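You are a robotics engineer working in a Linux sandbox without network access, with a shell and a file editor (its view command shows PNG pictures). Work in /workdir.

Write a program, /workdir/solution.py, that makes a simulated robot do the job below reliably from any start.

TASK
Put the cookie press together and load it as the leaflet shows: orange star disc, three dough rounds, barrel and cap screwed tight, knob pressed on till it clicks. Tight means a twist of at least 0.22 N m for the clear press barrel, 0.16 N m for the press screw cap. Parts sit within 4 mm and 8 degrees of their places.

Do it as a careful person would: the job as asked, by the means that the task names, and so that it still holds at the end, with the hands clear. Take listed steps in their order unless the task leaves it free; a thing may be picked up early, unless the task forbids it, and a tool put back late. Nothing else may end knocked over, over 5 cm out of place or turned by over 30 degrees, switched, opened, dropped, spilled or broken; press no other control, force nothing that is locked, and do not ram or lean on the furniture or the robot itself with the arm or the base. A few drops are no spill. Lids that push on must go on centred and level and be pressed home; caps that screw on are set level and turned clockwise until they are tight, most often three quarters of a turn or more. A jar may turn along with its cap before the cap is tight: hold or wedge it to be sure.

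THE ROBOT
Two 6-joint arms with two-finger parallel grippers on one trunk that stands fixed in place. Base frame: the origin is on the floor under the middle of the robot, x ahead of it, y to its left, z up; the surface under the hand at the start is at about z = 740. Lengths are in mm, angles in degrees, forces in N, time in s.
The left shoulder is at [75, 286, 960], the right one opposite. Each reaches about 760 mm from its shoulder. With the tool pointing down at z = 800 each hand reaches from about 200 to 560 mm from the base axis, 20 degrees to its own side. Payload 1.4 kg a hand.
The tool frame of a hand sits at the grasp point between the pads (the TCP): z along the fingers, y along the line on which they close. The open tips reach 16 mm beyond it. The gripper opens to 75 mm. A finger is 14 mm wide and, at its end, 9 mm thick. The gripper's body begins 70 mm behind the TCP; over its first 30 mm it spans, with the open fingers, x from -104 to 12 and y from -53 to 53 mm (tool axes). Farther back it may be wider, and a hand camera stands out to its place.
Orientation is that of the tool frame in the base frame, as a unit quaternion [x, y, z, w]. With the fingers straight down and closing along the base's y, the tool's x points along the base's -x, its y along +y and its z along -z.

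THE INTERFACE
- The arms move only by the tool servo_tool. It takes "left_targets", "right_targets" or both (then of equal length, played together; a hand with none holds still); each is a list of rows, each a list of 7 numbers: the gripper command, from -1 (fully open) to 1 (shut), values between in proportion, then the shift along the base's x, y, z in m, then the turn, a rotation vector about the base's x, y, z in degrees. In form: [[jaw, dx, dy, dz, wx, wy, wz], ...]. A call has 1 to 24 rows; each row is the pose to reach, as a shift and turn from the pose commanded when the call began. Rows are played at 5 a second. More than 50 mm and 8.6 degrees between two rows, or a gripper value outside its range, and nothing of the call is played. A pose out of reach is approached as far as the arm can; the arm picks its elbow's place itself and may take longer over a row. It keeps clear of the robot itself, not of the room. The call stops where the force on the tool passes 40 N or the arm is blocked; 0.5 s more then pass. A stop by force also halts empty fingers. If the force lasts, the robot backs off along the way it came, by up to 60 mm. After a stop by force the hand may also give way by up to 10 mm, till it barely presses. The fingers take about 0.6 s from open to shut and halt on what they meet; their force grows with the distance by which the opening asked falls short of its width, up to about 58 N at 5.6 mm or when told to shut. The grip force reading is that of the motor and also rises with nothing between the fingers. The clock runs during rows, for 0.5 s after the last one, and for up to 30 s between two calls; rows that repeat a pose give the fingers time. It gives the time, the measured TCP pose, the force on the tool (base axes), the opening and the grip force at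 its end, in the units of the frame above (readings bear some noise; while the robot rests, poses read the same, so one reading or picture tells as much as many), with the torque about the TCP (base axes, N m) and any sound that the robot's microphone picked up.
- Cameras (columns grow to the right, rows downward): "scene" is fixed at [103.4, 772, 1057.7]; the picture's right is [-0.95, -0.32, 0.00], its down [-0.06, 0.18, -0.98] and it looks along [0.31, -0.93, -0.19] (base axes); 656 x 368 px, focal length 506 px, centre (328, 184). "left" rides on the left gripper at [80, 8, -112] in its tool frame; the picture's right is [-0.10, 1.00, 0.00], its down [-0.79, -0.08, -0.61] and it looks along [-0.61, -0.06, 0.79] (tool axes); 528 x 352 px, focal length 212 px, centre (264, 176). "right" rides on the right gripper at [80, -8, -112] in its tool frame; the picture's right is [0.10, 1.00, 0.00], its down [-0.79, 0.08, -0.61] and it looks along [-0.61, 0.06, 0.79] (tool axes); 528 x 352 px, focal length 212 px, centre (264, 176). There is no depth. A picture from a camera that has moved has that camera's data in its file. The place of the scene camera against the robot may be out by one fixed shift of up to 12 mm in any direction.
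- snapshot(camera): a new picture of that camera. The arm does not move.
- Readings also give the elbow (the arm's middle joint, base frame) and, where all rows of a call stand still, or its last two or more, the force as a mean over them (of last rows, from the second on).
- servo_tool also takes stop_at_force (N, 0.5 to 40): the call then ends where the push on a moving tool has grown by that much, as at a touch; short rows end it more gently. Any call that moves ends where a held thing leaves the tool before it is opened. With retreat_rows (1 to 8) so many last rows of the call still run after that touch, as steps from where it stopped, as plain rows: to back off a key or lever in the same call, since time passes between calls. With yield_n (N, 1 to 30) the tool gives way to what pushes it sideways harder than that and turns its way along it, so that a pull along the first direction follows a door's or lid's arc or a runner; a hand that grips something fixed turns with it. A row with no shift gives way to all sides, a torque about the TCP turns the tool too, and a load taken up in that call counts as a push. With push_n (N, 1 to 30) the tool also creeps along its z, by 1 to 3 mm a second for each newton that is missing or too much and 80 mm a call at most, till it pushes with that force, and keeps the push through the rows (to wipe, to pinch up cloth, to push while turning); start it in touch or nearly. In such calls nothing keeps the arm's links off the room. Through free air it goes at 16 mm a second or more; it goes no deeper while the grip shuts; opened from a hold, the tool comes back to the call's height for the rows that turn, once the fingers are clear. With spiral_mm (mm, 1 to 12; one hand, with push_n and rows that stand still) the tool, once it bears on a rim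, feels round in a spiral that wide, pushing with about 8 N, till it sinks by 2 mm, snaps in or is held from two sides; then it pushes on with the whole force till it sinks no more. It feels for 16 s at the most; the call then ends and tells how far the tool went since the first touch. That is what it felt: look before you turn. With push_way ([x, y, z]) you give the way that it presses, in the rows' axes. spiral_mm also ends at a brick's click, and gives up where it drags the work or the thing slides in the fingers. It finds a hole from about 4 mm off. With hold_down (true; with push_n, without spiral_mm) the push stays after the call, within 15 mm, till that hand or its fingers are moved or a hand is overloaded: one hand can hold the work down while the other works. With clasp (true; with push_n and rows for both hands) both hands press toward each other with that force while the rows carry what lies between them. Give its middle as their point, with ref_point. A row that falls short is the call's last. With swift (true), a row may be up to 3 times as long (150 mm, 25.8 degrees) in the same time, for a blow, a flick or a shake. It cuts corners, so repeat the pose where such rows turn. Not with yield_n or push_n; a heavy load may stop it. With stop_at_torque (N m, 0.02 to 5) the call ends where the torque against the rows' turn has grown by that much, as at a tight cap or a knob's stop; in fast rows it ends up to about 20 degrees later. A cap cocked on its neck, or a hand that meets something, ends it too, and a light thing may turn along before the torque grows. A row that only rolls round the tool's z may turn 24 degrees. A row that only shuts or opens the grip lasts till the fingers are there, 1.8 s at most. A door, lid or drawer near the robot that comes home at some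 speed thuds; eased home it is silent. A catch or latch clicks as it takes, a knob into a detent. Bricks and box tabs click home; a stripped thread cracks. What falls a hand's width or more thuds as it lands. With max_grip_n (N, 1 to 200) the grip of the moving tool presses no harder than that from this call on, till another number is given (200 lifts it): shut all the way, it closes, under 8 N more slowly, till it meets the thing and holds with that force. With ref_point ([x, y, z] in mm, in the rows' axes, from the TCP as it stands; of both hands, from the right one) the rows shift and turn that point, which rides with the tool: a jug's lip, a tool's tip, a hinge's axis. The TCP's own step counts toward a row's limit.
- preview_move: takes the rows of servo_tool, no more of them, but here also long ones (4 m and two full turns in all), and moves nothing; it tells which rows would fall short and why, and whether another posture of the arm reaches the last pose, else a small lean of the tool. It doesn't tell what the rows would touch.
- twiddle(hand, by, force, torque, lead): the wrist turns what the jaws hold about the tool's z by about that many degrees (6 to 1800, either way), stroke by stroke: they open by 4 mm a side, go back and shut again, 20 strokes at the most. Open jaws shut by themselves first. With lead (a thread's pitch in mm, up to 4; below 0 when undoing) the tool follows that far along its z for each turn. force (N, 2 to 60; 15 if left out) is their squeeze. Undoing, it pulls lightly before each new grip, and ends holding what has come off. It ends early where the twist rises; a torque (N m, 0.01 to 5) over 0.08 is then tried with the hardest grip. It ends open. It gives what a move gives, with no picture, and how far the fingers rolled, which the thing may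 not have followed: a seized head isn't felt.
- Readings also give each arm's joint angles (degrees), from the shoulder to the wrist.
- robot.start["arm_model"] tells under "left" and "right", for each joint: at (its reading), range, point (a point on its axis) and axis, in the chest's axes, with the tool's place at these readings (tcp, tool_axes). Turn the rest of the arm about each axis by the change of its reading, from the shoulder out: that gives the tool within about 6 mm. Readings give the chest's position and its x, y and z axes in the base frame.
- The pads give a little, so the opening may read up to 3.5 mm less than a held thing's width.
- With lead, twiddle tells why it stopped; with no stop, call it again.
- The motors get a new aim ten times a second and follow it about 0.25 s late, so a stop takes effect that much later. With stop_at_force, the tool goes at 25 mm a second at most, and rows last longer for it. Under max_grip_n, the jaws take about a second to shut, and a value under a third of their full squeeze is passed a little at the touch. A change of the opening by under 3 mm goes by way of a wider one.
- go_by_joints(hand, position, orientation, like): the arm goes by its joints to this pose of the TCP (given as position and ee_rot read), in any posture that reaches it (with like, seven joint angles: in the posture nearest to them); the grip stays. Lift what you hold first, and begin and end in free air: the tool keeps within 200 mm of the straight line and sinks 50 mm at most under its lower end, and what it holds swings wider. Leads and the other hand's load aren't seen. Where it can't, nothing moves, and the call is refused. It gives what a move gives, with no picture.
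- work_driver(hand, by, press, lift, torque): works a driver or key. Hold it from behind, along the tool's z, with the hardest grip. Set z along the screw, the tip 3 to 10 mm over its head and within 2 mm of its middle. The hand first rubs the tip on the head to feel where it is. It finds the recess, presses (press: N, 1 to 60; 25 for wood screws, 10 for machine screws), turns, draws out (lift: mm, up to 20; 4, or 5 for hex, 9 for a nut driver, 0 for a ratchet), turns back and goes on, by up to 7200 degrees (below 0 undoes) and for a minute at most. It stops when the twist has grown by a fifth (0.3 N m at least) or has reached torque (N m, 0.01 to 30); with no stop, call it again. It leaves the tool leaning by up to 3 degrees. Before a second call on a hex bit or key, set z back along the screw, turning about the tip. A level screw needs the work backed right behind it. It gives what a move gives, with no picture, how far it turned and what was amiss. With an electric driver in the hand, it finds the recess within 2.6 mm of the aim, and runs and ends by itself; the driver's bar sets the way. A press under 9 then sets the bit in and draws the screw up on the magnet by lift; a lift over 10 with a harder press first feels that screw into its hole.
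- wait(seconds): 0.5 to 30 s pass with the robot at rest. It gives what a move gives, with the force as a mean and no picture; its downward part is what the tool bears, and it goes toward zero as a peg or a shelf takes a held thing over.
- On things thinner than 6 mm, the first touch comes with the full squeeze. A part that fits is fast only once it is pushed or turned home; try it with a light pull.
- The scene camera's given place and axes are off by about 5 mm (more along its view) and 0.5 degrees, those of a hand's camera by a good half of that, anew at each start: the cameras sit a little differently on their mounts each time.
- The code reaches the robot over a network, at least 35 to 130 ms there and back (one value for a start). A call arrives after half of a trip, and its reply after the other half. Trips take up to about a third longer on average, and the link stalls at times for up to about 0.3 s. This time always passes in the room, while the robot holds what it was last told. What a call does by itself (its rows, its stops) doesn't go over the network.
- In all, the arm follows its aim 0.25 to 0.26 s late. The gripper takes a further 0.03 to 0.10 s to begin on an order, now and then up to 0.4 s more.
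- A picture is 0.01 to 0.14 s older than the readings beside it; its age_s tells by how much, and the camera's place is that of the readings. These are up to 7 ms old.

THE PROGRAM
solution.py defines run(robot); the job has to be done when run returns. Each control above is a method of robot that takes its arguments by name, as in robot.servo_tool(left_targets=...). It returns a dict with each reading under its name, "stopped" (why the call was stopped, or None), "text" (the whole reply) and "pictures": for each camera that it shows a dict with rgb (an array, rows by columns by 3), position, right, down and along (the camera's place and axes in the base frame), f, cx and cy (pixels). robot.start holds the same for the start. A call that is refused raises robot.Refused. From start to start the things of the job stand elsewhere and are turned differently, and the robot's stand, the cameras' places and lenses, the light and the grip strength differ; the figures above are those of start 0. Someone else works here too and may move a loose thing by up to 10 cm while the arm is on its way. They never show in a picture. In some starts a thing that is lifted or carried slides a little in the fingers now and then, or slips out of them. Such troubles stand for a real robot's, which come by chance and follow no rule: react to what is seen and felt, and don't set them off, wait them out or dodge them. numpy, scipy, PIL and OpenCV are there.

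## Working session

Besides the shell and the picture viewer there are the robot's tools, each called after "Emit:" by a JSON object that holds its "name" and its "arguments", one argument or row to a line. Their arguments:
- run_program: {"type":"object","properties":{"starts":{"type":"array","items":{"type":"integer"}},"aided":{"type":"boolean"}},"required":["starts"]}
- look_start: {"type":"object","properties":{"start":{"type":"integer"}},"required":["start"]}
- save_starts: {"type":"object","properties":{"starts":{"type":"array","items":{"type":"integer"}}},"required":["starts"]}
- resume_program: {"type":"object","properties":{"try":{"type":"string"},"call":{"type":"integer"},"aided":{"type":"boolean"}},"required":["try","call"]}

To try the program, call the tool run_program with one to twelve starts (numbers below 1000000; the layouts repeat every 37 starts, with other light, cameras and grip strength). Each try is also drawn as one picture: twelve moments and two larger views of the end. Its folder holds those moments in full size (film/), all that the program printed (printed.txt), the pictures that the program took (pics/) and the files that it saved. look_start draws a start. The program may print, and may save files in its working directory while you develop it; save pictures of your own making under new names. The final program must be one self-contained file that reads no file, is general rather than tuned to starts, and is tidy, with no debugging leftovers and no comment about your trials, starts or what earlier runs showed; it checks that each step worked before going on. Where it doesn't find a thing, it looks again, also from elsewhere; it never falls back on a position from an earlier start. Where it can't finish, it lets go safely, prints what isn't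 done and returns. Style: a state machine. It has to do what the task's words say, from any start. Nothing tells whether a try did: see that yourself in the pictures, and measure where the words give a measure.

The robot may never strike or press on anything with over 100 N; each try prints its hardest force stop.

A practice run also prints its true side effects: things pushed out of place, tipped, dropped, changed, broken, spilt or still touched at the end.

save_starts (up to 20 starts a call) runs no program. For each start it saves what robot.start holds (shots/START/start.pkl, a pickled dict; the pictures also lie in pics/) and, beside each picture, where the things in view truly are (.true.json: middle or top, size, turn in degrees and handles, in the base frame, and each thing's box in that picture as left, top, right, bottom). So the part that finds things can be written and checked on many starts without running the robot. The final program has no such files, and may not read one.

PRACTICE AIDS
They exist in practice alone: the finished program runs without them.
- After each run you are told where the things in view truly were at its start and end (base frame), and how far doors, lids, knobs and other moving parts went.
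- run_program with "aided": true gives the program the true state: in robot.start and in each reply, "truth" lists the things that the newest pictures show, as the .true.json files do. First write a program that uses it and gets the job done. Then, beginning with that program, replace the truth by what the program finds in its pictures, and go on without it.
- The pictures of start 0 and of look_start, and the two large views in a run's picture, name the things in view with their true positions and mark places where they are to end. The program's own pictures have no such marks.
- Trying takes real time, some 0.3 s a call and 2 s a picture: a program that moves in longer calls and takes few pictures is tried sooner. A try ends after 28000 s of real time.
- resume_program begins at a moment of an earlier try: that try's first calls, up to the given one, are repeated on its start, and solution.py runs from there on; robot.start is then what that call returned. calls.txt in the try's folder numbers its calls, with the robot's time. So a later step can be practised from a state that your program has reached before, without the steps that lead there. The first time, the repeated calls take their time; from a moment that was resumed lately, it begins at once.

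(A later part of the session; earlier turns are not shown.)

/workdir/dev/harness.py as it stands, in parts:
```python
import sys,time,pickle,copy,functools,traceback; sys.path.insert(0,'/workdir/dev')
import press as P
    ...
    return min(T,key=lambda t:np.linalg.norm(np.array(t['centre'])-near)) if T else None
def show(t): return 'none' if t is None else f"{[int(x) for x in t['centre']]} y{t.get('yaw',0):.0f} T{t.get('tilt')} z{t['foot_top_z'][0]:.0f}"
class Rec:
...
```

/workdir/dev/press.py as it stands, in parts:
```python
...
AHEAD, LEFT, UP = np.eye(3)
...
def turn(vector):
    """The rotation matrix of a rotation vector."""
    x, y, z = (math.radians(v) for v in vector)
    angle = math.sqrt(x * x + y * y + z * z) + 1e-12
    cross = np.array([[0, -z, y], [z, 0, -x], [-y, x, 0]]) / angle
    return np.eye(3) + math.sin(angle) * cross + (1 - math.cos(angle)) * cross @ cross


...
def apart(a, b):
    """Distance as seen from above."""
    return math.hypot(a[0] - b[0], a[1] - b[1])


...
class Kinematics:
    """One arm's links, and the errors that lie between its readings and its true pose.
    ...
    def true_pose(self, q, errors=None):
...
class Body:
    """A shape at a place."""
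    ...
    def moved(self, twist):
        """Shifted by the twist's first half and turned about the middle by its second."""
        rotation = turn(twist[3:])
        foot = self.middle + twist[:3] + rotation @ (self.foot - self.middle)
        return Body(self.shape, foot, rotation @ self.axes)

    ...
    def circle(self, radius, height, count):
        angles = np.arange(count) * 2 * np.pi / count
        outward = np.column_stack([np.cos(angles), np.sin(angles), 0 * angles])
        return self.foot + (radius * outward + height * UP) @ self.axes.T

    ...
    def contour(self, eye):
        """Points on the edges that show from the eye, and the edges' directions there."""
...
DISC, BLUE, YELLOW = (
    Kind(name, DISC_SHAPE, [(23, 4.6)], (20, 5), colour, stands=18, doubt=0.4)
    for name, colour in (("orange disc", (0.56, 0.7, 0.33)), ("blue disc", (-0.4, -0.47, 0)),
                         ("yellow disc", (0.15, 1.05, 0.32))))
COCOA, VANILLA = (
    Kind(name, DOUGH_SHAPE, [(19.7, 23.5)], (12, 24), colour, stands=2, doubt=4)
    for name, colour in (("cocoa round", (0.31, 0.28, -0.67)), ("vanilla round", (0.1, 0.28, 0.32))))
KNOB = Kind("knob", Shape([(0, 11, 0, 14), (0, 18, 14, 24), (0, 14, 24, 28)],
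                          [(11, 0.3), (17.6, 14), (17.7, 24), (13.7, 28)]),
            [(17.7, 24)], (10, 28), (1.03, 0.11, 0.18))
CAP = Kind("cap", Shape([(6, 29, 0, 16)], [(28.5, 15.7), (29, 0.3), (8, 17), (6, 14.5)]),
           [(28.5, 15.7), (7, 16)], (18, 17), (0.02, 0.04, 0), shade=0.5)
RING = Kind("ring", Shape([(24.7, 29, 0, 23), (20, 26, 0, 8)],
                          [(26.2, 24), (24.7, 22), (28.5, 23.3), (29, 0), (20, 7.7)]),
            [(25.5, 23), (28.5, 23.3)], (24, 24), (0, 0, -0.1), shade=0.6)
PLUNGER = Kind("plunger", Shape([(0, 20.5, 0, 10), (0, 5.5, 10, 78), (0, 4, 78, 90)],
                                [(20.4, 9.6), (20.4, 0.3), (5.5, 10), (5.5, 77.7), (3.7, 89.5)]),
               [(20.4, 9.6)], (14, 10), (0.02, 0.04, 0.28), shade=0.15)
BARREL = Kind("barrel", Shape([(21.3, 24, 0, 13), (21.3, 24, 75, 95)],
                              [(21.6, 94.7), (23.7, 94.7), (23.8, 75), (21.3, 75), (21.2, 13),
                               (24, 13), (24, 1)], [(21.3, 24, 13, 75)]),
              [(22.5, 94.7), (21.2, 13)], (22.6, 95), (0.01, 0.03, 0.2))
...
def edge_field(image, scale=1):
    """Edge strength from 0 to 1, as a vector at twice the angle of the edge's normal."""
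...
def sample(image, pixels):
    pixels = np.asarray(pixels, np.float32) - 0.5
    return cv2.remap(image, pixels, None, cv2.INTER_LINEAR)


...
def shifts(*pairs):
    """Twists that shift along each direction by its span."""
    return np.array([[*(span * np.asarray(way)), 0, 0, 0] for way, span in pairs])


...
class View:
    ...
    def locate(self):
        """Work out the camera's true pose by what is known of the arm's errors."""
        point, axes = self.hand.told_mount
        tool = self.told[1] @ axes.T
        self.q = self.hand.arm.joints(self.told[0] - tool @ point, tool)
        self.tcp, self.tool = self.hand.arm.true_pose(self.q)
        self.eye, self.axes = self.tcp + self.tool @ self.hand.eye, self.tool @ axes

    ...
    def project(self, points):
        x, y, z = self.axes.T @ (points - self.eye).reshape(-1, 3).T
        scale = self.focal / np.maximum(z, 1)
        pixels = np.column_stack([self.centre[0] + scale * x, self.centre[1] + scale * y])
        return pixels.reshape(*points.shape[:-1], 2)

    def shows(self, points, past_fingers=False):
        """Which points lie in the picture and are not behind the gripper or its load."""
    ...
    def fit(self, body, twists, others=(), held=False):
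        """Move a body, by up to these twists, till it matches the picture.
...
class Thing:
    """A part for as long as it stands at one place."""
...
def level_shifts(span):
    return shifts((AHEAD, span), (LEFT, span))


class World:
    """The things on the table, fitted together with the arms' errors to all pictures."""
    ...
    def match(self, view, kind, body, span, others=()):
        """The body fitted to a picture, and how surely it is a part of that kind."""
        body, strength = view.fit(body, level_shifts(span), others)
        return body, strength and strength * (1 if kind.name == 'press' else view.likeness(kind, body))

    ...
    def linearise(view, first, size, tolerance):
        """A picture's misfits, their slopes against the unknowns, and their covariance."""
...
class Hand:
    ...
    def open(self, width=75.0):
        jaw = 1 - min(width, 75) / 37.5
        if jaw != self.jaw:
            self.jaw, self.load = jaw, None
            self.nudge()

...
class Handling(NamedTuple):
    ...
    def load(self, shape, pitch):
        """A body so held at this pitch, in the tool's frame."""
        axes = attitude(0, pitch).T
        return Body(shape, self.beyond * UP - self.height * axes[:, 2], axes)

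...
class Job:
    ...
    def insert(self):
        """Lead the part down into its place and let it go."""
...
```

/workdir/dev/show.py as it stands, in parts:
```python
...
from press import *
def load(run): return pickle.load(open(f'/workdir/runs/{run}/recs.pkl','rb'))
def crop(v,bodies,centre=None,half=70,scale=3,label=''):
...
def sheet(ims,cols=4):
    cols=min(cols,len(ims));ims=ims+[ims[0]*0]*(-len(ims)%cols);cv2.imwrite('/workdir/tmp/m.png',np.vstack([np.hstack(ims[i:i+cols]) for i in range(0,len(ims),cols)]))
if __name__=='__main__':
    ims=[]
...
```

Emit:
{"name": "run_program", "arguments": {
  "starts": [0,1],
  "aided": true
}}

```text
start 0: the program ran to its end; ended at 578 s after 379 calls; force stops 0; side effects: press knob is still touched; picture: runs/021_start0/film.png
truly, at the start (base frame, mm): press foot ring middle [264.0, -4.0, 752.0], turned -59.0 degrees; orange star disc middle [335.0, 92.0, 760.0], turned -90.0 degrees; cocoa dough round middle [421.0, -8.0, 752.0], turned 149.0 degrees; vanilla dough round middle [561.0, 133.0, 752.0], turned -63.0 degrees; cocoa dough round middle [279.0, -217.0, 752.0], turned 153.0 degrees; press plunger middle [548.0, -55.0, 785.0], turned 136.0 degrees; clear press barrel middle [401.0, -227.0, 787.0], turned -16.0 degrees; press screw cap middle [539.0, -134.0, 748.0], turned -99.0 degrees; red press knob middle [364.0, 168.0, 754.0], turned 154.0 degrees; yellow flower disc middle [255.0, 92.0, 760.0], turned -90.0 degrees; small white board middle [363.0, -136.0, 743.0], turned -90.0 degrees; wooden disc rest middle [335.0, 92.0, 749.0], turned -90.0 degrees; blue clover disc middle [415.0, 91.0, 760.0], turned -90.0 degrees; clear square lid middle [333.0, -422.0, 760.0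], turned -90.0 degrees; brown carton middle [288.0, 364.0, 754.0], turned -86.0 degrees; yellow carton middle [398.0, 364.0, 754.0], turned -95.0 degrees
truly, at the end (base frame, mm): press foot ring middle [339.0, -63.0, 752.0], turned 21.0 degrees; cocoa dough round middle [339.0, -65.0, 765.0], turned 164.0 degrees; vanilla dough round middle [340.0, -64.0, 789.0], turned 7.0 degrees; cocoa dough round middle [339.0, -63.0, 813.0], turned -159.0 degrees; press plunger middle [338.0, -64.0, 870.0], turned -166.0 degrees; clear press barrel middle [339.0, -63.0, 800.0], turned -83.0 degrees; press screw cap middle [339.0, -63.0, 845.0], turned 145.0 degrees; red press knob middle [361.0, 171.0, 802.0], turned 154.0 degrees; wooden disc rest middle [335.0, 92.0, 749.0], turned -90.0 degrees; blue clover disc middle [415.0, 91.0, 760.0], turned -90.0 degrees; yellow flower disc middle [255.0, 92.0, 760.0], turned -90.0 degrees; yellow carton middle [398.0, 364.0, 754.0], turned -95.0 degrees; green carton middle [508.0, 364.0, 754.0], turned -87.0 degrees; clear square lid middle [333.0, -422.0, 760.0], turned -90.0 degrees; small white board middle [363.0, -137.0, 743.0], turned -90.0 degrees; clear gift box middle [333.0, -622.0, 758.0], turned -90.0 degrees
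truly, parts that move: pink cookie mailer right inner wall turns from 90 (shut) to 0 (open) degrees: -0 at the start, -0 to -0 on the way, -0 at the end; pink cookie mailer right wall top turns from 90 (shut) to 0 (open) degrees: -0 at the start, -0 to -0 on the way, -0 at the end; pink cookie mailer right outer wall turns from 90 (shut) to 0 (open) degrees: -0 at the start, -0 to -0 on the way, -0 at the end; pink cookie mailer right front ear turns from 90 (shut) to 0 (open) degrees: -0 at the start, -0 to -0 on the way, -0 at the end; pink cookie mailer right back ear turns from 90 (shut) to 0 (open) degrees: 0 at the start, 0 to 0 on the way, 0 at the end; pink cookie mailer right lid wing turns from 90 (shut) to 0 (open) degrees: 0 at the start, 0 to 0 on the way, 0 at the end
line_up: the knob can't be brought to the press
done 7 t 578.4 cpu 56

start 1: the program ran to its end; ended at 400 s after 262 calls; force stops 0; side effects: none; picture: runs/021_start1/film.png
truly, at the start (base frame, mm): press foot ring middle [346.0, -60.0, 752.0], turned 25.0 degrees; orange star disc middle [356.0, 92.0, 760.0], turned -91.0 degrees; cocoa dough round middle [277.0, -237.0, 755.0], turned 75.0 degrees; vanilla dough round middle [268.0, 4.0, 752.0], turned 9.0 degrees; cocoa dough round middle [452.0, -15.0, 752.0], turned -141.0 degrees; press plunger middle [419.0, 244.0, 785.0], turned 63.0 degrees; clear press barrel middle [507.0, -277.0, 787.0], turned 51.0 degrees; press screw cap middle [554.0, -149.0, 748.0], turned 169.0 degrees; red press knob middle [587.0, 148.0, 754.0], turned -43.0 degrees; yellow flower disc middle [276.0, 93.0, 760.0], turned -91.0 degrees; wooden disc rest middle [356.0, 92.0, 749.0], turned -91.0 degrees; small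 white board middle [363.0, -186.0, 743.0], turned -90.0 degrees; blue clover disc middle [436.0, 90.0, 760.0], turned -91.0 degrees; brown carton middle [288.0, 314.0, 754.0], turned -86.0 degrees; yellow carton middle [398.0, 314.0, 754.0], turned -95.0 degrees; clear square lid middle [333.0, -472.0, 760.0], turned -90.0 degrees
truly, at the end (base frame, mm): press foot ring middle [345.0, -66.0, 752.0], turned -20.0 degrees; cocoa dough round middle [345.0, -67.0, 813.0], turned 109.0 degrees; vanilla dough round middle [345.0, -65.0, 789.0], turned 5.0 degrees; cocoa dough round middle [345.0, -67.0, 765.0], turned -78.0 degrees; press plunger middle [346.0, -66.0, 870.0], turned 22.0 degrees; clear press barrel middle [345.0, -66.0, 802.0], turned 63.0 degrees; press screw cap middle [554.0, -149.0, 748.0], turned 169.0 degrees; red press knob middle [587.0, 148.0, 754.0], turned -43.0 degrees; small white board middle [363.0, -186.0, 743.0], turned -90.0 degrees; wooden disc rest middle [356.0, 92.0, 749.0], turned -91.0 degrees; yellow flower disc middle [276.0, 93.0, 760.0], turned -91.0 degrees; blue clover disc middle [436.0, 90.0, 760.0], turned -91.0 degrees; clear square lid middle [333.0, -472.0, 760.0], turned -90.0 degrees; red divider strip middle [466.0, -577.0, 760.0], turned -90.0 degrees; clear gift box middle [333.0, -672.0, 758.0], turned -90.0 degrees; red divider strip middle [499.0, -577.0, 760.0], turned -90.0 degrees
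truly, parts that move: pink cookie mailer right inner wall turns from 90 (shut) to 0 (open) degrees: -0 at the start, -0 to -0 on the way, -0 at the end; pink cookie mailer right wall top turns from 90 (shut) to 0 (open) degrees: -0 at the start, -0 to -0 on the way, -0 at the end; pink cookie mailer right outer wall turns from 90 (shut) to 0 (open) degrees: -0 at the start, -0 to -0 on the way, -0 at the end; pink cookie mailer right front ear turns from 90 (shut) to 0 (open) degrees: -0 at the start, -0 to -0 on the way, -0 at the end
insert: the left arm can't reach far enough
done 5 t 399.9 cpu 44
```

```bash
cd /workdir; cat > dev/brief.sh <<'E'
# sh dev/brief.sh run from to : compact log lines between call numbers
awk -v a=$2 -v b=$3 '$1>=a && $1<=b' /workdir/runs/$1/log.txt | grep -v "settle\|d \[0. 0. 0.\]" | sed -e 's/  */ /g' -e "s/'stop_at_force'/sf/;s/'stop_at_torque'/st/;s/'max_grip_n'/g/;s/'push_n'/p/;s/ {}//;s/measure //;s/stopped in row/stop/" | cut -c1-${4:-175}
E
sh dev/brief.sh 021_start0 72 165
```

```text
72 t110 . r tcp [331.9 -58.4 828. ] yaw42 F [0.6 0.1 0. ] Tz -0.02 w 58.3 
72 t110 INSPECT orange disc
73 t110 press True q0.50 [333.8 -55.9 740. ] moved [0.4 0. 0. ] T0 true [335, -55, 752] y-72 T0 z740 
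73 t110 ADVANCE orange disc
73 t110 FETCH barrel
76 t113 barrel True q0.53 [ 401.1 -226.8 739.9] moved [-0.2 -0.4 0. ] T0 true [401, -227, 787] y-16 T0 z740 
80 t118 . r {g: 200} tcp [ 400.6 -225.1 826.7] yaw12 F [2.7 0.3 0.8] Tz 0.02 w 46.6 
84 t121 LINE_UP barrel
86 t125 press True q0.44 [333.6 -55. 740. ] moved [-0.2 0.9 0. ] T0 true [335, -55, 752] y-72 T0 z740 est off [ 1.1 1.6 112.3] true off [ 1. 1. 112.]
90 t131 INSERT barrel
92 t134 . r {sf: 8} foot [333.7 -56. 758.5] yaw42 F [-1.2 0.4 0.7] Tz 0.0 w 46.6 
93 t136 . r {p: 6} foot [333.6 -55.7 757.2] yaw42 F [0.7 1.9 5.1] Tz -0.01 w 46.6 
94 t137 . r foot [333.6 -55.7 757.6] yaw42 F [1. 1.4 3.1] Tz 0.02 w 46.6 
95 t138 . r tcp [331.9 -56.8 839.8] yaw42 F [ 0.1 -0.3 0.6] Tz -0.02 w 58.9 
96 t140 . r tcp [332.7 -57.4 884.9] yaw42 F [-0.5 -0.4 -1.2] Tz -0.02 w 58.9 
96 t140 INSPECT barrel
97 t140 press True q0.44 [333.4 -56.7 740. ] moved [-0.2 -1.7 0. ] T0 true [334, -55, 752] y-72 T0 z740 
97 t140 RUN_DOWN barrel
100 t145 press True q0.47 [333.6 -55.6 740. ] moved [0.2 1. 0. ] T0 true [334, -55, 752] y-72 T0 z740 
104 t150 . r {g: 200} tcp [335. -54.9 843.1] yaw142 F [-0.6 0.4 -0.6] Tz -0.03 w 46.9 
105 t153 . r {p: 8} tcp [331.7 -60.6 842.5] yaw43 F [ 0.4 0.9 11.1] Tz 0.06 w 46.9 
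106 t156 . r {p: 8} tcp [331. -55.5 841.5] yaw-58 F [ 0.3 -1.6 10.2] Tz 0.05 w 46.9 
113 t169 press True q0.44 [336.1 -59. 740. ] moved [ 2.6 -3.4 0. ] T0 true [336, -58, 752] y-82 T0 z740 
117 t173 . r {g: 200} tcp [335.9 -59.1 844.6] yaw142 F [ 1.4 -0.1 1.5] Tz -0.03 w 46.5 
118 t177 . r {p: 8} tcp [334.4 -64. 843.7] yaw43 F [ 1.9 -0.1 9. ] Tz 0.06 w 46.5 
119 t180 . r {p: 8} tcp [334.2 -61.9 843.2] yaw-58 F [ 0. -1.4 9.1] Tz 0.06 w 46.5 
122 t183 TIGHTEN barrel
123 t185 . r tcp [332.2 -62.6 875.9] yaw-58 F [-0.1 -0.8 -0.3] Tz -0.01 w 71.9 
124 t190 . r tcp [313.5 -94.9 922.1] yaw84 F [-1.7 -2.6 0. ] Tz 0.01 w 71.9 
125 t192 . r tcp [337.6 -57.7 895.9] yaw142 F [ 0. -0.5 1.5] Tz -0.01 w 71.9 
126 t192 press True q0.48 [338. -63.5 740. ] moved [ 1.8 -4.4 0. ] T0 true [338, -63, 752] y-95 T0 z740 
127 t194 . r tcp [336.5 -61.9 872.2] yaw141 F [-0.7 -0.4 0.1] Tz -0.03 w 71.9 
128 t196 . r {sf: 10} tcp [337.7 -63.7 845.6] yaw141 F [-0.3 0.5 0.9] Tz -0.02 w 71.9 
129 t197 . r tcp [338.5 -63.4 843.4] yaw141 F [-0.2 -0.2 0.9] Tz -0.05 w 71.9 
131 t199 . r {g: 200} tcp [339.1 -63.4 842.8] yaw141 F [0.9 0.9 1.1] Tz 0.0 w 46.6 
133 t200 . r foot [334.9 -68.5 745.1] yaw141 F [-1. -0.2 -2.5] Tz -0.01 w 46.6 
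134 t202 . r foot [338.9 -65.1 792.3] yaw141 F [ 2.5 3.4 -1.6] Tz -0.01 w 46.6 
136 t205 . r foot [ 360.4 -158.4 859.7] yaw125 F [1.3 0.8 0.2] Tz 0.02 w 46.6 
138 t212 . l tcp [311.8 -81.9 911.8] yaw-57 F [-0.1 0.6 1.2] Tz -0.02 w 75.2 
139 t213 . l tcp [311.1 -82.1 877.8] yaw-57 F [-1. 1.2 3.1] Tz -0.02 w 75.2 
140 t214 . l tcp [ 332.4 -117.8 877.6] yaw-57 F [-0.4 1. 0.7] Tz -0.02 w 75.2 
142 t217 . l {sf: 10} tcp [ 358. -154.6 873. ] yaw-57 F [-0.2 0.7 0.7] Tz 0.02 w 75.2 
143 t219 . l {g: 200} tcp [ 358.1 -155.7 872.8] yaw-57 F [-0.7 -0.1 -0.4] Tz 0.0 w 56.5 
144 t225 . r {st: 0.15} foot [ 360. -158. 859.6] yaw60 F [ 0.3 -0.3 -0.3] Tz 0.07 w 46.5 
145 t230 . r {st: 0.15} foot [ 359.9 -158.1 859. ] yaw-6 F [-0.7 0.1 -2. ] Tz 0.07 w 46.5 
146 t233 . r {st: 0.15} foot [ 357.9 -158.1 858.6] yaw-42 F [-0.9 0.3 -1.7] Tz -0.08 w 46.5 stop 14 (right hand): the torque grew by the amount asked; the commanded pose is 
147 t234 . r foot [ 357.6 -158.7 858.6] yaw-42 F [ 0.5 0. -0.7] Tz 0.2 w 46.5 
148 t235 . r foot [ 355.8 -160.2 858.4] yaw-44 F [-1.9 -1. -2.3] Tz 0.26 w 46.5 
149 t236 . r foot [ 355.7 -160.3 858.4] yaw-46 F [ 0.9 -0.3 0.2] Tz 0.37 w 46.5 
150 t237 . r foot [ 354.7 -160.6 858.4] yaw-48 F [ 0.3 -0.8 -0.5] Tz 0.48 w 46.5 
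151 t238 . r foot [ 353.5 -161.2 858.3] yaw-50 F [ 0.7 -0.8 -0.1] Tz 0.58 w 46.5 
152 t239 . l tcp [ 354.1 -157.9 873.3] yaw-58 F [-0.1 0.4 0. ] Tz -0.06 w 74.7 
153 t241 . l tcp [312.7 -81.7 878.6] yaw-56 F [ 0.6 -0.8 -0.5] Tz -0.01 w 74.7 
154 t246 . l tcp [257. 386.5 984.8] yaw21 F [-3.4 -1.8 -2.5] Tz -0.03 w 74.7 
155 t247 . l tcp [ 230.6 390.4 1000. ] yaw25 F [ 0. -0.6 -0.1] Tz 0.0 w 74.7 
156 t251 . r foot [335.9 -59.7 773.8] yaw40 F [-1.2 -0.9 -1. ] Tz -0.02 w 46.5 
158 t254 . r foot [338.2 -55.8 749.5] yaw41 F [ 0.8 -0.2 -0.7] Tz -0.02 w 46.5 
159 t256 . r {sf: 8} foot [335. -59.5 738.5] yaw41 F [1.2 0.4 0.6] Tz 0.01 w 46.5 
160 t257 . r foot [334.8 -59.9 738.7] yaw41 F [ 1.5 0. -1.2] Tz -0.04 w 46.5 
161 t258 . r tcp [335.9 -60.1 841.2] yaw41 F [ 0.5 1.7 -0.2] Tz -0.03 w 66.3 
162 t260 . r tcp [335.1 -60.7 889.3] yaw41 F [ 0.2 0.9 -1.6] Tz -0.01 w 66.3 
163 t260 press True q0.45 [335. -60.1 740. ] moved [ 0.2 -0.3 0. ] T0 true [337, -60, 752] y-23 T0 z740 
163 t260 ADVANCE barrel
163 t260 FETCH cocoa round
```

```bash
cd /workdir; sh dev/brief.sh 021_start0 164 400 | grep -v "  *\. [lr] \(tcp\|foot\) .*Tz -\?0.0[0-9]* w\|ADVANCE\|INSERT\|LINE_UP\|INSPECT" | cut -c1-160; echo; sh dev/brief.sh 021_start1 80 400 | grep -v "  *\. [lr] \(tcp\|foot\) .*Tz -\?0.0[0-9]* w\|ADVANCE\|INSERT\|LINE_UP\|INSPECT" | cut -c1-160
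```

```text
166 t263 cocoa round True q0.71 [420. -5.4 733.2] moved [ 0.9 2.2 -6.2] T1 true [421, -8, 752] y149 T0 z740 
170 t270 . r {g: 15} tcp [419.7 -5.3 759.5] yaw69 F [1.1 0.9 0.3] Tz 0.04 w 38.5 
176 t275 press True q0.47 [338.7 -58.5 740. ] moved [3.7 1.6 0. ] T0 true [337, -60, 752] y-23 T0 z740 est off [ 0.8 3.2 156.9] true off [ -2. 1. 163.]
184 t286 . r {sf: 8} foot [337.8 -59. 837.7] yaw41 F [ 1. 1. -0.4] Tz 0.01 w 38.5 
187 t288 press True q0.40 [335.2 -61. 740. ] moved [-3.5 -2.5 0. ] T0 true [337, -60, 752] y-23 T0 z740 
187 t288 FETCH vanilla round
191 t298 vanilla round True q0.67 [558.4 132.4 734.7] moved [-0. -0.6 -3.9] T2 true [561, 133, 752] y-63 T0 z740 
195 t305 . l {g: 15} tcp [558.1 134.3 758.8] yaw-124 F [ 2. -1.3 -0.8] Tz 0.02 w 38.4 
201 t312 load [-3.1 -0.8 24.6] d [-1.6 -0.9 0.6] pitch -0.6 d1.1 w 38.4 true [337, -63, 905] y-38 T2 z892
201 t312 press True q0.45 [336.2 -63. 740. ] moved [ 1. -2. 0.] T0 true [337, -60, 752] y-23 T0 z740 est off [ 0.5 -5. 161. ] true off [ 0. -3. 165.]
210 t323 . l {sf: 8} foot [336.5 -63.9 843.7] yaw-98 F [ 0. -1.4 -1.7] Tz 0.09 w 38.4 stop 7 (left hand): the force on the tool changed by as much as was asked;
213 t327 press True q0.44 [335.1 -60.7 740. ] moved [-1.1 2.2 0. ] T0 true [337, -59, 752] y-23 T0 z740 
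213 t327 FETCH cocoa round
218 t336 cocoa round True q0.71 [ 280.2 -215.6 734.6] moved [ 1.6 1.5 -6.1] T1 true [279, -217, 752] y153 T0 z740 
223 t344 . r {g: 15} tcp [ 278.3 -216. 761.4] yaw21 F [-0.4 -0.1 1.1] Tz -0.02 w 38.4 
229 t350 press True q0.41 [338.4 -56.2 740. ] moved [3.3 4.5 0. ] T0 true [337, -59, 752] y-23 T0 z740 est off [ 1. -2.7 155.6] true off [ -2. -6. 162.]
231 t352 press True q0.43 [337. -56.3 740. ] moved [-1.4 -0. 0. ] T0 true [337, -59, 752] y-23 T0 z740 est off [ 4.3 1.9 154.4] true off [ 2. -1. 160.]
236 t358 . r {sf: 8} foot [337.2 -55.1 839.2] yaw42 F [ 0.1 -0.6 -0.1] Tz -0.06 w 38.4 
239 t361 press True q0.47 [335.1 -59.8 740. ] moved [-1.9 -3.5 0. ] T0 true [337, -59, 752] y-23 T0 z740 
239 t361 FETCH plunger
242 t365 plunger True q0.54 [547. -55.1 740.1] moved [ 0.6 -1.3 0. ] T0 true [548, -55, 785] y136 T0 z740 
248 t374 . r {g: 40} tcp [545.4 -56.1 814. ] yaw27 F [-0.6 -1.1 -0.5] Tz 0.02 w 10.7 
254 t380 press True q0.47 [336.5 -57.4 740. ] moved [1.4 2.5 0. ] T0 true [337, -59, 752] y-23 T0 z740 est off [ 1.9 -2.5 193.4] true off [ 1. -4. 193.]
262 t389 load [23.6 -0. 66.3] d [ 0.7 -0.3 -4. ] pitch 21.2 d1.3 w 10.6 true [337, -59, 898] y150 T0 z853
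263 t393 . r {sf: 8} foot [335.4 -59.2 839.9] yaw41 F [ 0.3 -0.6 0.7] Tz 0.01 w 10.6 
264 t394 . r {sf: 10} foot [335.1 -58.9 833.5] yaw41 F [ 0.1 -0.3 -0.7] Tz -0.01 w 10.6 
267 t397 press True q0.48 [335.7 -58.9 740. ] moved [-0.8 -1.5 0. ] T0 true [337, -59, 752] y-23 T0 z740 
267 t397 FETCH cap
270 t401 cap True q0.54 [ 537. -134.5 740. ] moved [-0.3 -1.4 0. ] T0 true [539, -134, 748] y-99 T0 z740 
275 t408 . r {g: 40} tcp [ 536.8 -135.5 761.6] yaw19 F [ 3.4 1.8 -0.2] Tz -0.05 w 57.0 
281 t414 press True q0.43 [336.2 -58.6 740. ] moved [0.5 0.3 0. ] T0 true [337, -59, 752] y-23 T0 z740 est off [ -0.5 -1.6 217. ] true off [ -1. -2. 216.]
290 t427 . r {sf: 8} foot [335.4 -58.6 905.5] yaw41 F [0.3 0.9 0.8] Tz 0.0 w 57.0 
291 t430 . r {sf: 10} foot [336.7 -59. 847.6] yaw41 F [0.7 0.1 0. ] Tz 0.0 w 57.0 
292 t432 . r {p: 6} foot [336.3 -59.8 841.6] yaw41 F [-0.1 0.8 3.7] Tz 0.01 w 57.0 
296 t435 press True q0.44 [336. -59.9 740. ] moved [-0.2 -1.3 0. ] T0 true [337, -59, 752] y-23 T0 z740 
296 t435 RUN_DOWN cap
299 t440 press True q0.37 [336.5 -59.4 740. ] moved [0.5 0.5 0. ] T0 true [337, -59, 752] y-23 T0 z740 
303 t445 . r {g: 200} tcp [335.7 -59.3 861.6] yaw141 F [0.9 0.4 2. ] Tz 0.01 w 56.2 
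304 t448 . r {p: 8} tcp [337.6 -62.2 859.5] yaw42 F [-0.2 -1.1 8.6] Tz 0.06 w 56.2 
305 t452 . r {p: 8} tcp [335.3 -63. 858.7] yaw-58 F [ 2.5 -1.1 9.7] Tz 0.08 w 55.6 
311 t463 press True q0.41 [337.9 -63. 740. ] moved [ 1.4 -3.6 0. ] T0 true [338, -63, 752] y-32 T0 z740 
317 t471 . r {g: 200} tcp [338.1 -63.5 861.7] yaw141 F [-1.1 -0.6 0.3] Tz 0.0 w 57.2 
318 t474 . r {p: 8} tcp [338.1 -66.7 860.4] yaw41 F [2.7 0.9 8.9] Tz 0.09 w 57.2 
319 t478 . r {p: 8} tcp [336.5 -67.6 859.8] yaw-59 F [ 3.6 -0.3 9.6] Tz 0.05 w 57.2 
322 t481 TIGHTEN cap
325 t489 press True q0.36 [339.9 -68.1 740. ] moved [ 2. -5.1 0. ] T0 true [340, -68, 752] y-46 T0 z740 
327 t490 press True q0.35 [340.7 -69. 740. ] moved [ 0.8 -0.9 0. ] T0 true [340, -68, 752] y-46 T0 z740 
329 t494 . r {sf: 10} tcp [340.7 -69.2 861.6] yaw139 F [-0.3 0.9 0.1] Tz 0.03 w 74.9 
331 t496 . r {g: 200} tcp [341.2 -69.3 860. ] yaw140 F [-1.4 -1.4 -0.6] Tz 0.01 w 55.9 
343 t517 . l {sf: 10} tcp [ 360.6 -156.1 874.6] yaw-57 F [0.2 0.7 0.3] Tz -0.04 w 74.7 
344 t519 . l {g: 200} tcp [ 360.2 -156.4 874.1] yaw-57 F [-0.5 0.7 1.3] Tz -0.01 w 56.6 
345 t524 . r {st: 0.15} foot [ 362.6 -159.4 862.2] yaw60 F [-1.6 -0.3 -3.4] Tz 0.04 w 55.9 
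346 t529 . r {st: 0.15} foot [ 361.8 -158.4 861.8] yaw-6 F [ 0.3 1.4 -2.2] Tz 0.07 w 56.0 
347 t534 . r {st: 0.15} foot [ 359.1 -158.1 859.6] yaw-29 F [-1.2 1. -1.6] Tz -0.09 w 55.3 stop 9 (right hand): the torque grew by the amount asked; the command
348 t535 . r foot [ 358.9 -158.7 859.5] yaw-29 F [-1.1 -0.1 -2.7] Tz 0.15 w 55.3 
349 t536 . r foot [ 357.4 -158.7 858.8] yaw-31 F [-3.3 -0.1 -4.1] Tz 0.14 w 55.3 
350 t537 . r foot [ 357.4 -159.2 857.7] yaw-34 F [ 0.2 0.4 -2. ] Tz 0.26 w 55.3 
351 t538 . r foot [ 356.8 -158.9 857.5] yaw-36 F [ 0.1 -0.1 -2.3] Tz 0.29 w 55.3 
352 t538 . r foot [ 356.7 -158.7 857.3] yaw-39 F [ 3.2 2.1 -0.1] Tz 0.28 w 55.3 
353 t540 . r foot [ 356.1 -159.2 857.5] yaw-41 F [ 1.2 -0.1 -2.1] Tz 0.27 w 55.3 
354 t540 . r foot [ 353.9 -160. 857.4] yaw-43 F [ 0.5 -0.2 -2.2] Tz 0.44 w 55.4 
355 t541 . r foot [ 352.9 -160.2 857.4] yaw-44 F [ 1.2 0.3 -1.8] Tz 0.59 w 55.4 
363 t559 . r {sf: 8} foot [336.3 -63.8 739.1] yaw41 F [-4. -3.9 -0.7] Tz -0.02 w 55.4 
367 t562 press True q0.40 [337.3 -63.2 740. ] moved [0. 0.4 0. ] T0 true [339, -63, 752] y21 T0 z740 
367 t562 FETCH knob
371 t571 knob True q0.46 [360.5 167.4 740. ] moved [-0.9 -0.1 0. ] T0 true [364, 168, 754] y154 T0 z740 
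375 t576 . l {g: 200} tcp [360.3 168.3 770.4] yaw-54 F [ 0.9 -1.3 2.2] Tz 0.0 w 33.8 
379 t578 TROUBLE the knob can't be brought to the press
379 t578 END 7

81 t128 press True q0.38 [355.1 -56.1 740.1] moved [1.6 0. 0. ] T0 true [347, -60, 752] y25 T0 z740 
85 t133 . r {g: 200} tcp [354.7 -56.3 843.3] yaw140 F [0.9 1. 2.4] Tz 0.01 w 47.1 
86 t136 . r {p: 8} tcp [352.5 -63.2 843.3] yaw40 F [ 3.3 1.6 10.1] Tz 0.05 w 47.1 
87 t140 . r {p: 8} tcp [349.7 -61.7 842.7] yaw-60 F [-1.6 -2.6 9.8] Tz 0.06 w 47.1 
94 t153 press True q0.36 [352.9 -63.2 740.1] moved [-2.2 -7.1 0. ] T0 true [345, -67, 752] y13 T0 z740 
96 t154 press True q0.36 [353.5 -63.3 740.1] moved [ 0.6 -0.1 0. ] T0 true [345, -67, 752] y13 T0 z740 
100 t159 . r {g: 200} tcp [354.4 -64.4 843.5] yaw139 F [0. 0.5 0.4] Tz -0.02 w 46.9 
101 t162 . r {p: 8} tcp [353.4 -71.7 843.2] yaw39 F [-0.4 -0.7 9.6] Tz 0.03 w 46.9 
102 t166 . r {p: 8} tcp [350.8 -68.5 843.3] yaw-61 F [-0.8 -2.4 9.4] Tz 0.04 w 46.9 
105 t170 TIGHTEN barrel
109 t178 press True q0.40 [354. -69.4 740.1] moved [ 0.5 -6.1 0. ] T0 true [347, -74, 752] y-6 T0 z740 
111 t179 press True q0.40 [355.3 -70.5 740.1] moved [ 1.3 -1.2 0. ] T0 true [347, -74, 752] y-6 T0 z740 
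113 t183 . r {sf: 10} tcp [356.1 -70.9 844.1] yaw138 F [ 0.2 -0.4 -0.2] Tz -0.02 w 71.7 
115 t185 . r {g: 200} tcp [355.7 -71.3 843.4] yaw138 F [0. 0.7 0.5] Tz -0.01 w 46.3 
119 t188 load [ -1.6 -0.4 103.3] d [-2.7 -0.6 0.1] pitch 2.2 d2.1 w 0.2 true [356, -72, 752] y-5 T0 z740
121 t192 load [ -1.8 -0.9 101.9] d [ 2.5 -0.6 -1.4] pitch -0.6 d-2.8 w 0.2 true [356, -72, 752] y-5 T0 z740
126 t205 . l {sf: 10} tcp [ 320.5 -195.9 875.3] yaw-63 F [-0.6 1.6 1.1] Tz 0.03 w 75.0 
127 t207 . l {g: 200} tcp [ 320.5 -195.3 872.8] yaw-62 F [-0.7 0. 0.2] Tz -0.01 w 0.0 
128 t212 . r {st: 0.15} foot [ 327.3 -195.1 860.3] yaw55 F [-0.2 -0.6 0.2] Tz 0.02 w 0.2 
129 t217 . r {st: 0.15} foot [ 336.1 -201.4 860.9] yaw-10 F [ 1.4 1. -0.1] Tz -0.01 w 0.2 
130 t222 . r {st: 0.15} foot [ 337.5 -211.9 863. ] yaw-77 F [1.6 0.3 1.1] Tz 0.01 w 0.2 
156 t256 load [ -2.3 -3. 106.6] d [ 1.1 -2. 4.6] pitch -2.4 d-1.7 w 0.2 true [356, -72, 752] y-5 T0 z740
158 t261 . r {sf: 8} foot [355.2 -61.6 744.3] yaw39 F [0.8 0.2 5.6] Tz -0.02 w 0.2 
162 t265 press True q0.47 [350.9 -61.6 740. ] moved [-4.8 0.9 0. ] T0 true [345, -66, 752] y-20 T0 z740 
162 t265 FETCH cocoa round
165 t269 cocoa round True q0.35 [450.1 -14. 732.4] moved [-6.6 -4. -6.8] T13 true [452, -15, 752] y-141 T0 z740 
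167 t271 cocoa round True q0.69 [460.8 -6.8 732.4] moved [10.6 7.1 0. ] T1 true [452, -15, 752] y-141 T0 z740 
169 t276 TRACE cocoa round True [438.4 -12.2 742. ] true [452, -15, 752] y-141 T0 z740
171 t280 TRACE cocoa round True [457.6 -9.1 742. ] true [452, -15, 752] y-141 T0 z740
173 t284 cocoa round True q0.67 [461.5 -9.6 737. ] moved [ 3.9 -0.5 -5. ] T11 true [452, -15, 752] y-141 T0 z740 
177 t291 . r {g: 15} tcp [457. -9.9 761.8] yaw-24 F [-0.8 -0.9 -0.7] Tz -0.03 w 38.4 
181 t294 load [-4.9 0.8 30. ] d [-3.2 0.4 5.1] pitch -1.2 d10.3 w 38.4 true [453, -16, 805] y-141 T1 z793
183 t298 press True q0.46 [353.9 -59.6 740. ] moved [3. 2. 0.] T0 true [345, -66, 752] y-20 T0 z740 est off [ 2.1 0.6 160.2] true off [ -1. -1. 167.]
192 t310 . r {sf: 8} foot [354.5 -60.1 840.4] yaw39 F [-0.4 -0.4 0. ] Tz 0.0 w 38.4 
195 t313 press True q0.40 [351.8 -62.1 740. ] moved [-2.1 -2.5 0. ] T0 true [345, -66, 752] y-20 T0 z740 
195 t313 FETCH vanilla round
198 t317 vanilla round True q0.63 [274.9 10.1 734. ] moved [ 1.8 3.1 -5.3] T2 true [268, 4, 752] y9 T0 z740 
202 t324 . r {g: 15} tcp [274.9 9.4 761.1] yaw55 F [-0.3 -0.5 0.2] Tz -0.02 w 38.4 
208 t330 press True q0.38 [353.9 -61.5 740. ] moved [2.1 0.6 0. ] T0 true [345, -66, 752] y-20 T0 z740 est off [ 1. 1.6 160.2] true off [ -1. 1. 166.]
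213 t336 . r {sf: 8} foot [354.8 -60.6 840.3] yaw39 F [ 0.1 -0.2 0.1] Tz 0.0 w 38.4 
216 t339 press True q0.42 [351.2 -62.3 740. ] moved [-2.7 -0.8 0. ] T0 true [345, -66, 752] y-20 T0 z740 
216 t339 FETCH cocoa round
219 t343 cocoa round True q0.72 [ 287.4 -230.4 737.4] moved [ 2.2 3.5 -3. ] T12 true [277, -237, 755] y75 T12 z739 
223 t349 . r {g: 15} tcp [ 285.6 -235.4 763.6] yaw17 F [-1.3 -0.7 0.3] Tz 0.0 w 40.9 
229 t356 press True q0.37 [354.1 -60.6 740. ] moved [2.9 1.7 0. ] T0 true [345, -66, 752] y-20 T0 z740 est off [ 2. 0.4 158. ] true off [ -1. -1. 164.]
234 t362 . r {sf: 8} foot [354.7 -60.1 838.4] yaw39 F [-0.4 -0.2 0.1] Tz 0.01 w 40.8 
237 t365 press True q0.42 [351.2 -62.5 740. ] moved [-2.9 -1.9 0. ] T0 true [345, -66, 752] y-20 T0 z740 
237 t365 FETCH plunger
241 t373 plunger True q0.39 [420.5 246.3 740. ] moved [-0.6 -1. 0. ] T0 true [419, 244, 785] y63 T0 z740 
245 t378 . l {g: 40} tcp [420.2 246.4 810.8] yaw-8 F [ 1. -0.2 -0.3] Tz 0.01 w 10.6 
251 t386 load [11.6 -0.3 73.5] d [-0.1 -0. 3.8] pitch 9.5 d-0.5 w 10.6 true [345, -68, 930] y22 T0 z885
251 t386 press True q0.40 [352. -63.7 740. ] moved [ 0.7 -1.2 0. ] T0 true [345, -66, 752] y-20 T0 z740 est off [ 0.7 -2. 188.5] true off [ 0. -2. 190.]
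260 t398 . l {sf: 8} foot [352.8 -64.2 850.9] yaw-51 F [-1.1 1.7 -1.4] Tz 0.03 w 10.6 stop 4 (left hand): the force on the tool changed by as much as was asked;
261 t399 . l {sf: 10} foot [353.1 -64.4 848.7] yaw-51 F [-4.7 4.5 -1.9] Tz 0.06 w 10.6 stop 2 (left hand): the force on the tool changed by as much as was asked
262 t400 TROUBLE the left arm can't reach far enough
262 t400 END 5
```

```bash
cd /workdir; cat > dev/truecam.py <<'E'
"""camera poses of the recorded looks, fitted to the true places of the things"""
import sys,pickle,glob; sys.path.insert(0,'/workdir/dev')
from press import *
np.set_printoptions(precision=1,suppress=True,linewidth=200)
N={'orange star disc':DISC,'blue clover disc':BLUE,'yellow flower disc':YELLOW,'cocoa dough round':COCOA,'vanilla dough round':VANILLA,'red press knob':KNOB,'press screw cap':CAP,'press foot ring':RING,'press plunger':PLUNGER,'clear press barrel':BARREL}
FOOT={DISC:758,BLUE:758,YELLOW:758}
def standing(truth):
    out=[]
    for t in truth:
        k=N.get(t['name'])
        if k and not t['tilt'] and t['foot_top_z'][0] in ((758,) if k in FOOT else (740,746)):
            if k is RING and any(u is not t and u['name'] in N and apart(u['centre'],t['centre'])<8 for u in truth): continue
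            out.append((k,np.array([*t['centre'][:2],t['foot_top_z'][0]])))
    return out
def solve(run):
    R,_=pickle.load(open(f'/workdir/runs/{run}/recs.pkl','rb'));J=pickle.load(open(sorted(glob.glob(f'/workdir/runs/{run}/job_*.pkl'))[0],'rb'))
    L=[r for r in R if r['tag']=='look']
    for r in L:
        v=r['view'];v.hand=min(J.hands,key=lambda h:np.linalg.norm(h.arm.true_pose(v.q)[0]-v.tcp));r['est']=(v.eye.copy(),v.axes.copy())
    things={}
    for span in (12,3):
        for r in L:
            v=r['view'];v.sightings=[];S=standing(r['truth'])
            for k,f in S:
                if v.load is not None and apart(f,v.tcp)<45: continue
                th=things.setdefault((k,*f),Thing(k,Body(k.shape,f)));th.doubt=.2
                b,q=World.match(None,v,k,th.body,span,[Body(a.shape,g) for a,g in S if g is not f])
                if q>.35: v.sightings.append((th,v.project(b.middle),k.shape.height/2))
        for tol in (30,5,2):
            T=list(things.values());first={h.arm:15*i for i,h in enumerate(J.hands)};first.update({t:30+3*i for i,t in enumerate(T)})
            w=np.concatenate([Kinematics.SPREAD]*2+[[.3,.3,.15]]*len(T))**-2.;want=np.concatenate([h.arm.USUAL-h.arm.errors for h in J.hands]+[np.array(k[1:])-t.body.foot for k,t in things.items()])
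            A,b=np.diag(w),w*want
            for r in L:
                if r['view'].sightings:
                    s,m,c=World.linearise(r['view'],first,len(b),tol);x=np.linalg.solve(c,s);A+=s.T@x;b+=m@x
            d=np.linalg.solve(A,b)
            for h in J.hands: h.arm.errors=h.arm.errors+d[first[h.arm]:][:15]
            for t in T: t.body=t.body.moved(np.r_[d[first[t]:][:3],0,0,0])
            for r in L: r['view'].locate()
    res=[];wob=[]
    for r in L:
        v=r['view'];r['count']=len(v.sightings)
        if v.sightings:
            sl=v.slopes;v.slopes=np.eye(6,15);s,m,c=World.linearise(v,first,len(b),2);v.slopes=sl
            B=s[:,first[v.hand.arm]:][:,:6];x=np.repeat([.4,.1],3)**2*(B.T@np.linalg.solve(c,m));res+=list(m);wob.append(x)
            Q=turn(x[3:]);v.tcp=v.eye+x[:3]+Q@(v.tcp-v.eye);v.tool=Q@v.tool;v.eye=v.eye+x[:3];v.axes=Q@v.axes
        r['things']=[(k,things[(k,*f)].body.foot if (k,*f) in things else f) for k,f in standing(r['truth'])]
        r['hand']=v.hand.name;v.hand=None;v.sightings=[]
    dz=np.array([r['est'][0][2]-r['view'].eye[2] for r in L])
    print(run,len(L),'views',len(res)//2,'sightings, rms px %.2f'%np.std(res),'wobble',np.std(wob,0).round(2).tolist(),*[f"{h} dz {dz[[r['hand']==h for r in L]].mean():.1f}±{dz[[r['hand']==h for r in L]].std():.1f}" for h in('left','right') if any(r['hand']==h for r in L)])
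    pickle.dump(L,open(f'/workdir/tmp/true_{run}.pkl','wb'))
if __name__=='__main__':
    for run in sys.argv[1:]: solve(run)
E
(python3 dev/truecam.py 021_start0 & python3 dev/truecam.py 021_start1 019_start1; wait)
```

```text
021_start0 92 views 234 sightings, rms px 0.75 wobble [0.21, 0.18, 0.11, 0.04, 0.05, 0.07] left dz -2.1±2.5 right dz -0.7±0.3
021_start1 65 views 157 sightings, rms px 0.75 wobble [0.18, 0.17, 0.13, 0.05, 0.04, 0.05] left dz -4.3±0.7 right dz -3.3±0.5
019_start1 21 views 86 sightings, rms px 0.81 wobble [0.26, 0.21, 0.12, 0.06, 0.08, 0.07] left dz -2.3±0.6 right dz -2.4±0.4
```

```bash
cd /workdir; cat > dev/rz.py <<'E'
import sys,pickle,glob; sys.path.insert(0,'/workdir/dev')
from press import *
L=[r for f in glob.glob('/workdir/tmp/true_*.pkl') for r in pickle.load(open(f,'rb')) if r['count']>=2]
def evid(v,foot,rs,zs,field):
    a0=math.atan2(v.eye[1]-foot[1],v.eye[0]-foot[0]);out=[]
    for lo,hi in((-50,50),(60,120),(130,230)):
        a=np.radians(np.linspace(lo,hi,14));a=a0+(np.r_[a,-a] if lo==60 else a)
        o=np.c_[np.cos(a),np.sin(a),0*a];t=np.c_[-np.sin(a),np.cos(a),0*a]
        P=foot+rs[None,:,None,None]*o+zs[:,None,None,None]*UP
        px=v.project(P);w=v.project(P+.1*t)-px;an=2*np.arctan2(w[...,1],w[...,0]);sh=px.shape
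        f=sample(field,(px*2).reshape(-1,len(a),2)).reshape(sh)
        out.append(-(f[...,0]*np.cos(an)+f[...,1]*np.sin(an)).mean(-1))
    return np.dstack(out)
ims=[]
for kinds,z0,z1,r0,r1 in(((DISC,BLUE,YELLOW),-6,12,17,29),((COCOA,VANILLA),-5,30,14,26),((KNOB,),-3,32,8,22),((CAP,),-5,22,3,33),((RING,),-5,30,16,33),((PLUNGER,),-5,16,14,26),((BARREL,),68,100,17,29),((BARREL,),-5,22,17,29)):
    rs=np.arange(r0,r1,.25);zs=np.arange(z0,z1,.25);E=0;n=0
    for r in L:
        v=r['view']
        for k,f in r['things']:
            b=Body(k.shape,f)
            if k in kinds and np.linalg.norm(b.middle-v.eye)<270 and v.shows(b.contour(v.eye)[0]).mean()>.85:
                E=E+evid(v,f,rs,zs,edge_field(v.rgb,2));n+=1
    im=cv2.resize((np.clip(E/max(n,1)/.8,0,1)*255).astype(np.uint8)[::-1],None,fx=3,fy=3,interpolation=cv2.INTER_NEAREST);H=im.shape[0]
    for r in range(r0,r1):
        if r%2==0: im[-6:,(r-r0)*12]=255;cv2.putText(im,str(r),((r-r0)*12-7,H-8),0,.3,(255,255,255)) if r%4==0 else 0
    for z in range(z0,z1):
        if z%4==0: im[H-1-(z-z0)*12,:6]=255;cv2.putText(im,str(z),(7,H-(z-z0)*12+3),0,.3,(255,255,255))
    for r,z in kinds[0].shape.rims: cv2.circle(im,(int((r-r0)*12+1),int(H-2-(z-z0)*12)),3,(255,0,255),1)
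    cv2.putText(im,f'{kinds[0].name} {n}',(25,12),0,.4,(255,255,255));ims.append(np.pad(im,((430-H,0),(2,2),(0,0))))
cv2.imwrite('/workdir/tmp/m.png',np.hstack(ims))
E
python3 dev/rz.py
```

```text
(no output)
```

View /workdir/tmp/m.png

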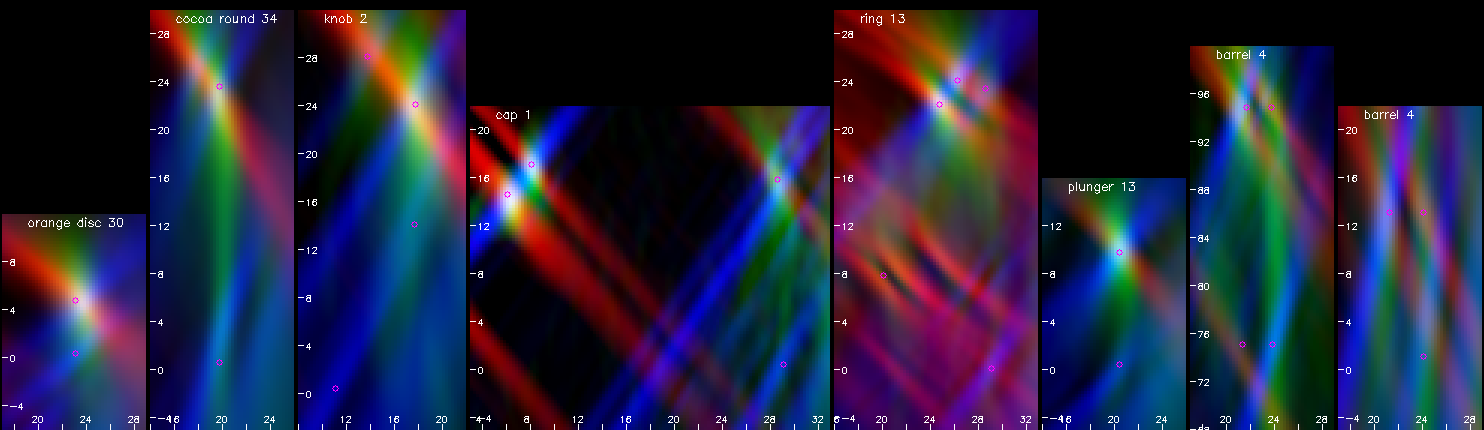

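```bash
cd /workdir; cat > dev/depth.py <<'E'
import sys,pickle,glob; sys.path.insert(0,'/workdir/dev')
from press import *
np.set_printoptions(precision=2,suppress=True,linewidth=200)
import collections
D=collections.defaultdict(list);prof=collections.defaultdict(list)
for fn in sorted(glob.glob('/workdir/tmp/true_*.pkl')):
  for r in pickle.load(open(fn,'rb')):
    v=r['view']
    for k,f in r['things']:
        b=Body(k.shape,f);d=np.linalg.norm(b.middle-v.eye)
        if d<230 and v.shows(b.contour(v.eye)[0]).mean()>.9:
            ray=(b.middle-v.eye)/d
            c,s=v.fit(b,np.vstack([level_shifts(2),shifts((ray,8))]))
            D[k.name,fn[-14:-4]].append((c.foot[2]-f[2],d,*v.project(b.middle)))
            prof[k.name].append([v.fit(b.moved(np.r_[ray*t,0,0,0]),level_shifts(1.5))[1] for t in range(-8,13,2)])
for k in sorted(D): print(k,' '.join(f'{a:.1f}@{d:.0f}({u:.0f},{w:.0f})' for a,d,u,w in D[k][:6]))
for k in prof: print(k,np.mean(prof[k],0))
E
python3 dev/depth.py
```

```text
('barrel', '021_start0') -1.7@221(264,115) -1.3@175(261,139)
('barrel', '021_start1') -1.9@222(267,110) -2.8@172(266,136)
('blue disc', '021_start1') 4.0@191(402,60) 3.5@204(390,69) 2.1@156(447,84) 2.3@155(452,87) 3.6@197(400,64)
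('cap', '021_start0') 2.7@199(259,122) 1.9@154(263,156)
('cocoa round', '021_start0') -4.9@226(163,64) -5.1@229(161,66) -5.3@230(160,75) -5.4@201(263,124) -4.0@147(261,160) -4.7@198(265,125)
('cocoa round', '021_start1') -4.2@229(151,42) -17.2@202(264,117) -4.8@189(259,146) -4.6@189(265,123) -5.1@202(250,129) -5.5@203(265,124)
('knob', '021_start0') -3.3@228(337,155) -1.2@200(261,119) 1.0@157(263,153)
('orange disc', '019_start1') 2.8@199(271,122) 2.5@150(267,156)
('orange disc', '021_start0') 5.9@200(262,124) 4.6@155(261,159)
('orange disc', '021_start1') 3.1@198(272,122) 2.6@151(267,157)
('plunger', '021_start0') 0.5@216(86,129) 0.2@210(75,133) -1.7@203(262,104) -1.5@160(262,140)
('plunger', '021_start1') 1.3@209(265,112) 0.0@163(266,139)
('ring', '019_start1') 0.2@217(60,146)
('ring', '021_start0') 0.1@195(265,133) 0.2@150(258,160) 0.4@190(263,135) -0.3@220(66,151) -0.8@218(65,154)
('ring', '021_start1') -0.0@217(60,145) -0.0@217(59,149)
('vanilla round', '019_start1') -2.2@222(380,114) -1.4@207(391,128) -1.0@198(399,127)
('vanilla round', '021_start0') -1.3@203(264,124) 0.3@156(264,158)
('vanilla round', '021_start1') -1.1@225(379,107) -1.1@201(397,127) -0.6@194(402,132) -1.5@227(378,114) -2.3@199(268,120) -1.8@146(269,151)
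('yellow disc', '021_start0') 1.1@204(83,172) 1.5@204(82,173)
orange disc [0.56 0.6  0.62 0.61 0.56 0.5  0.45 0.41 0.37 0.35 0.32]
ring [0.38 0.39 0.42 0.48 0.51 0.49 0.45 0.41 0.39 0.37 0.37]
vanilla round [0.44 0.46 0.5  0.57 0.62 0.63 0.61 0.56 0.51 0.48 0.46]
knob [0.42 0.45 0.48 0.5  0.51 0.5  0.49 0.47 0.45 0.42 0.4 ]
barrel [0.34 0.37 0.4  0.43 0.48 0.5  0.48 0.43 0.41 0.37 0.37]
cocoa round [0.34 0.35 0.39 0.43 0.49 0.55 0.59 0.6  0.57 0.52 0.47]
plunger [0.42 0.45 0.46 0.48 0.49 0.47 0.45 0.41 0.37 0.34 0.32]
cap [0.41 0.46 0.51 0.51 0.49 0.48 0.44 0.4  0.35 0.32 0.3 ]
yellow disc [0.56 0.61 0.65 0.66 0.64 0.6  0.56 0.53 0.49 0.47 0.44]
blue disc [0.43 0.48 0.56 0.56 0.5  0.43 0.39 0.35 0.32 0.31 0.29]
```

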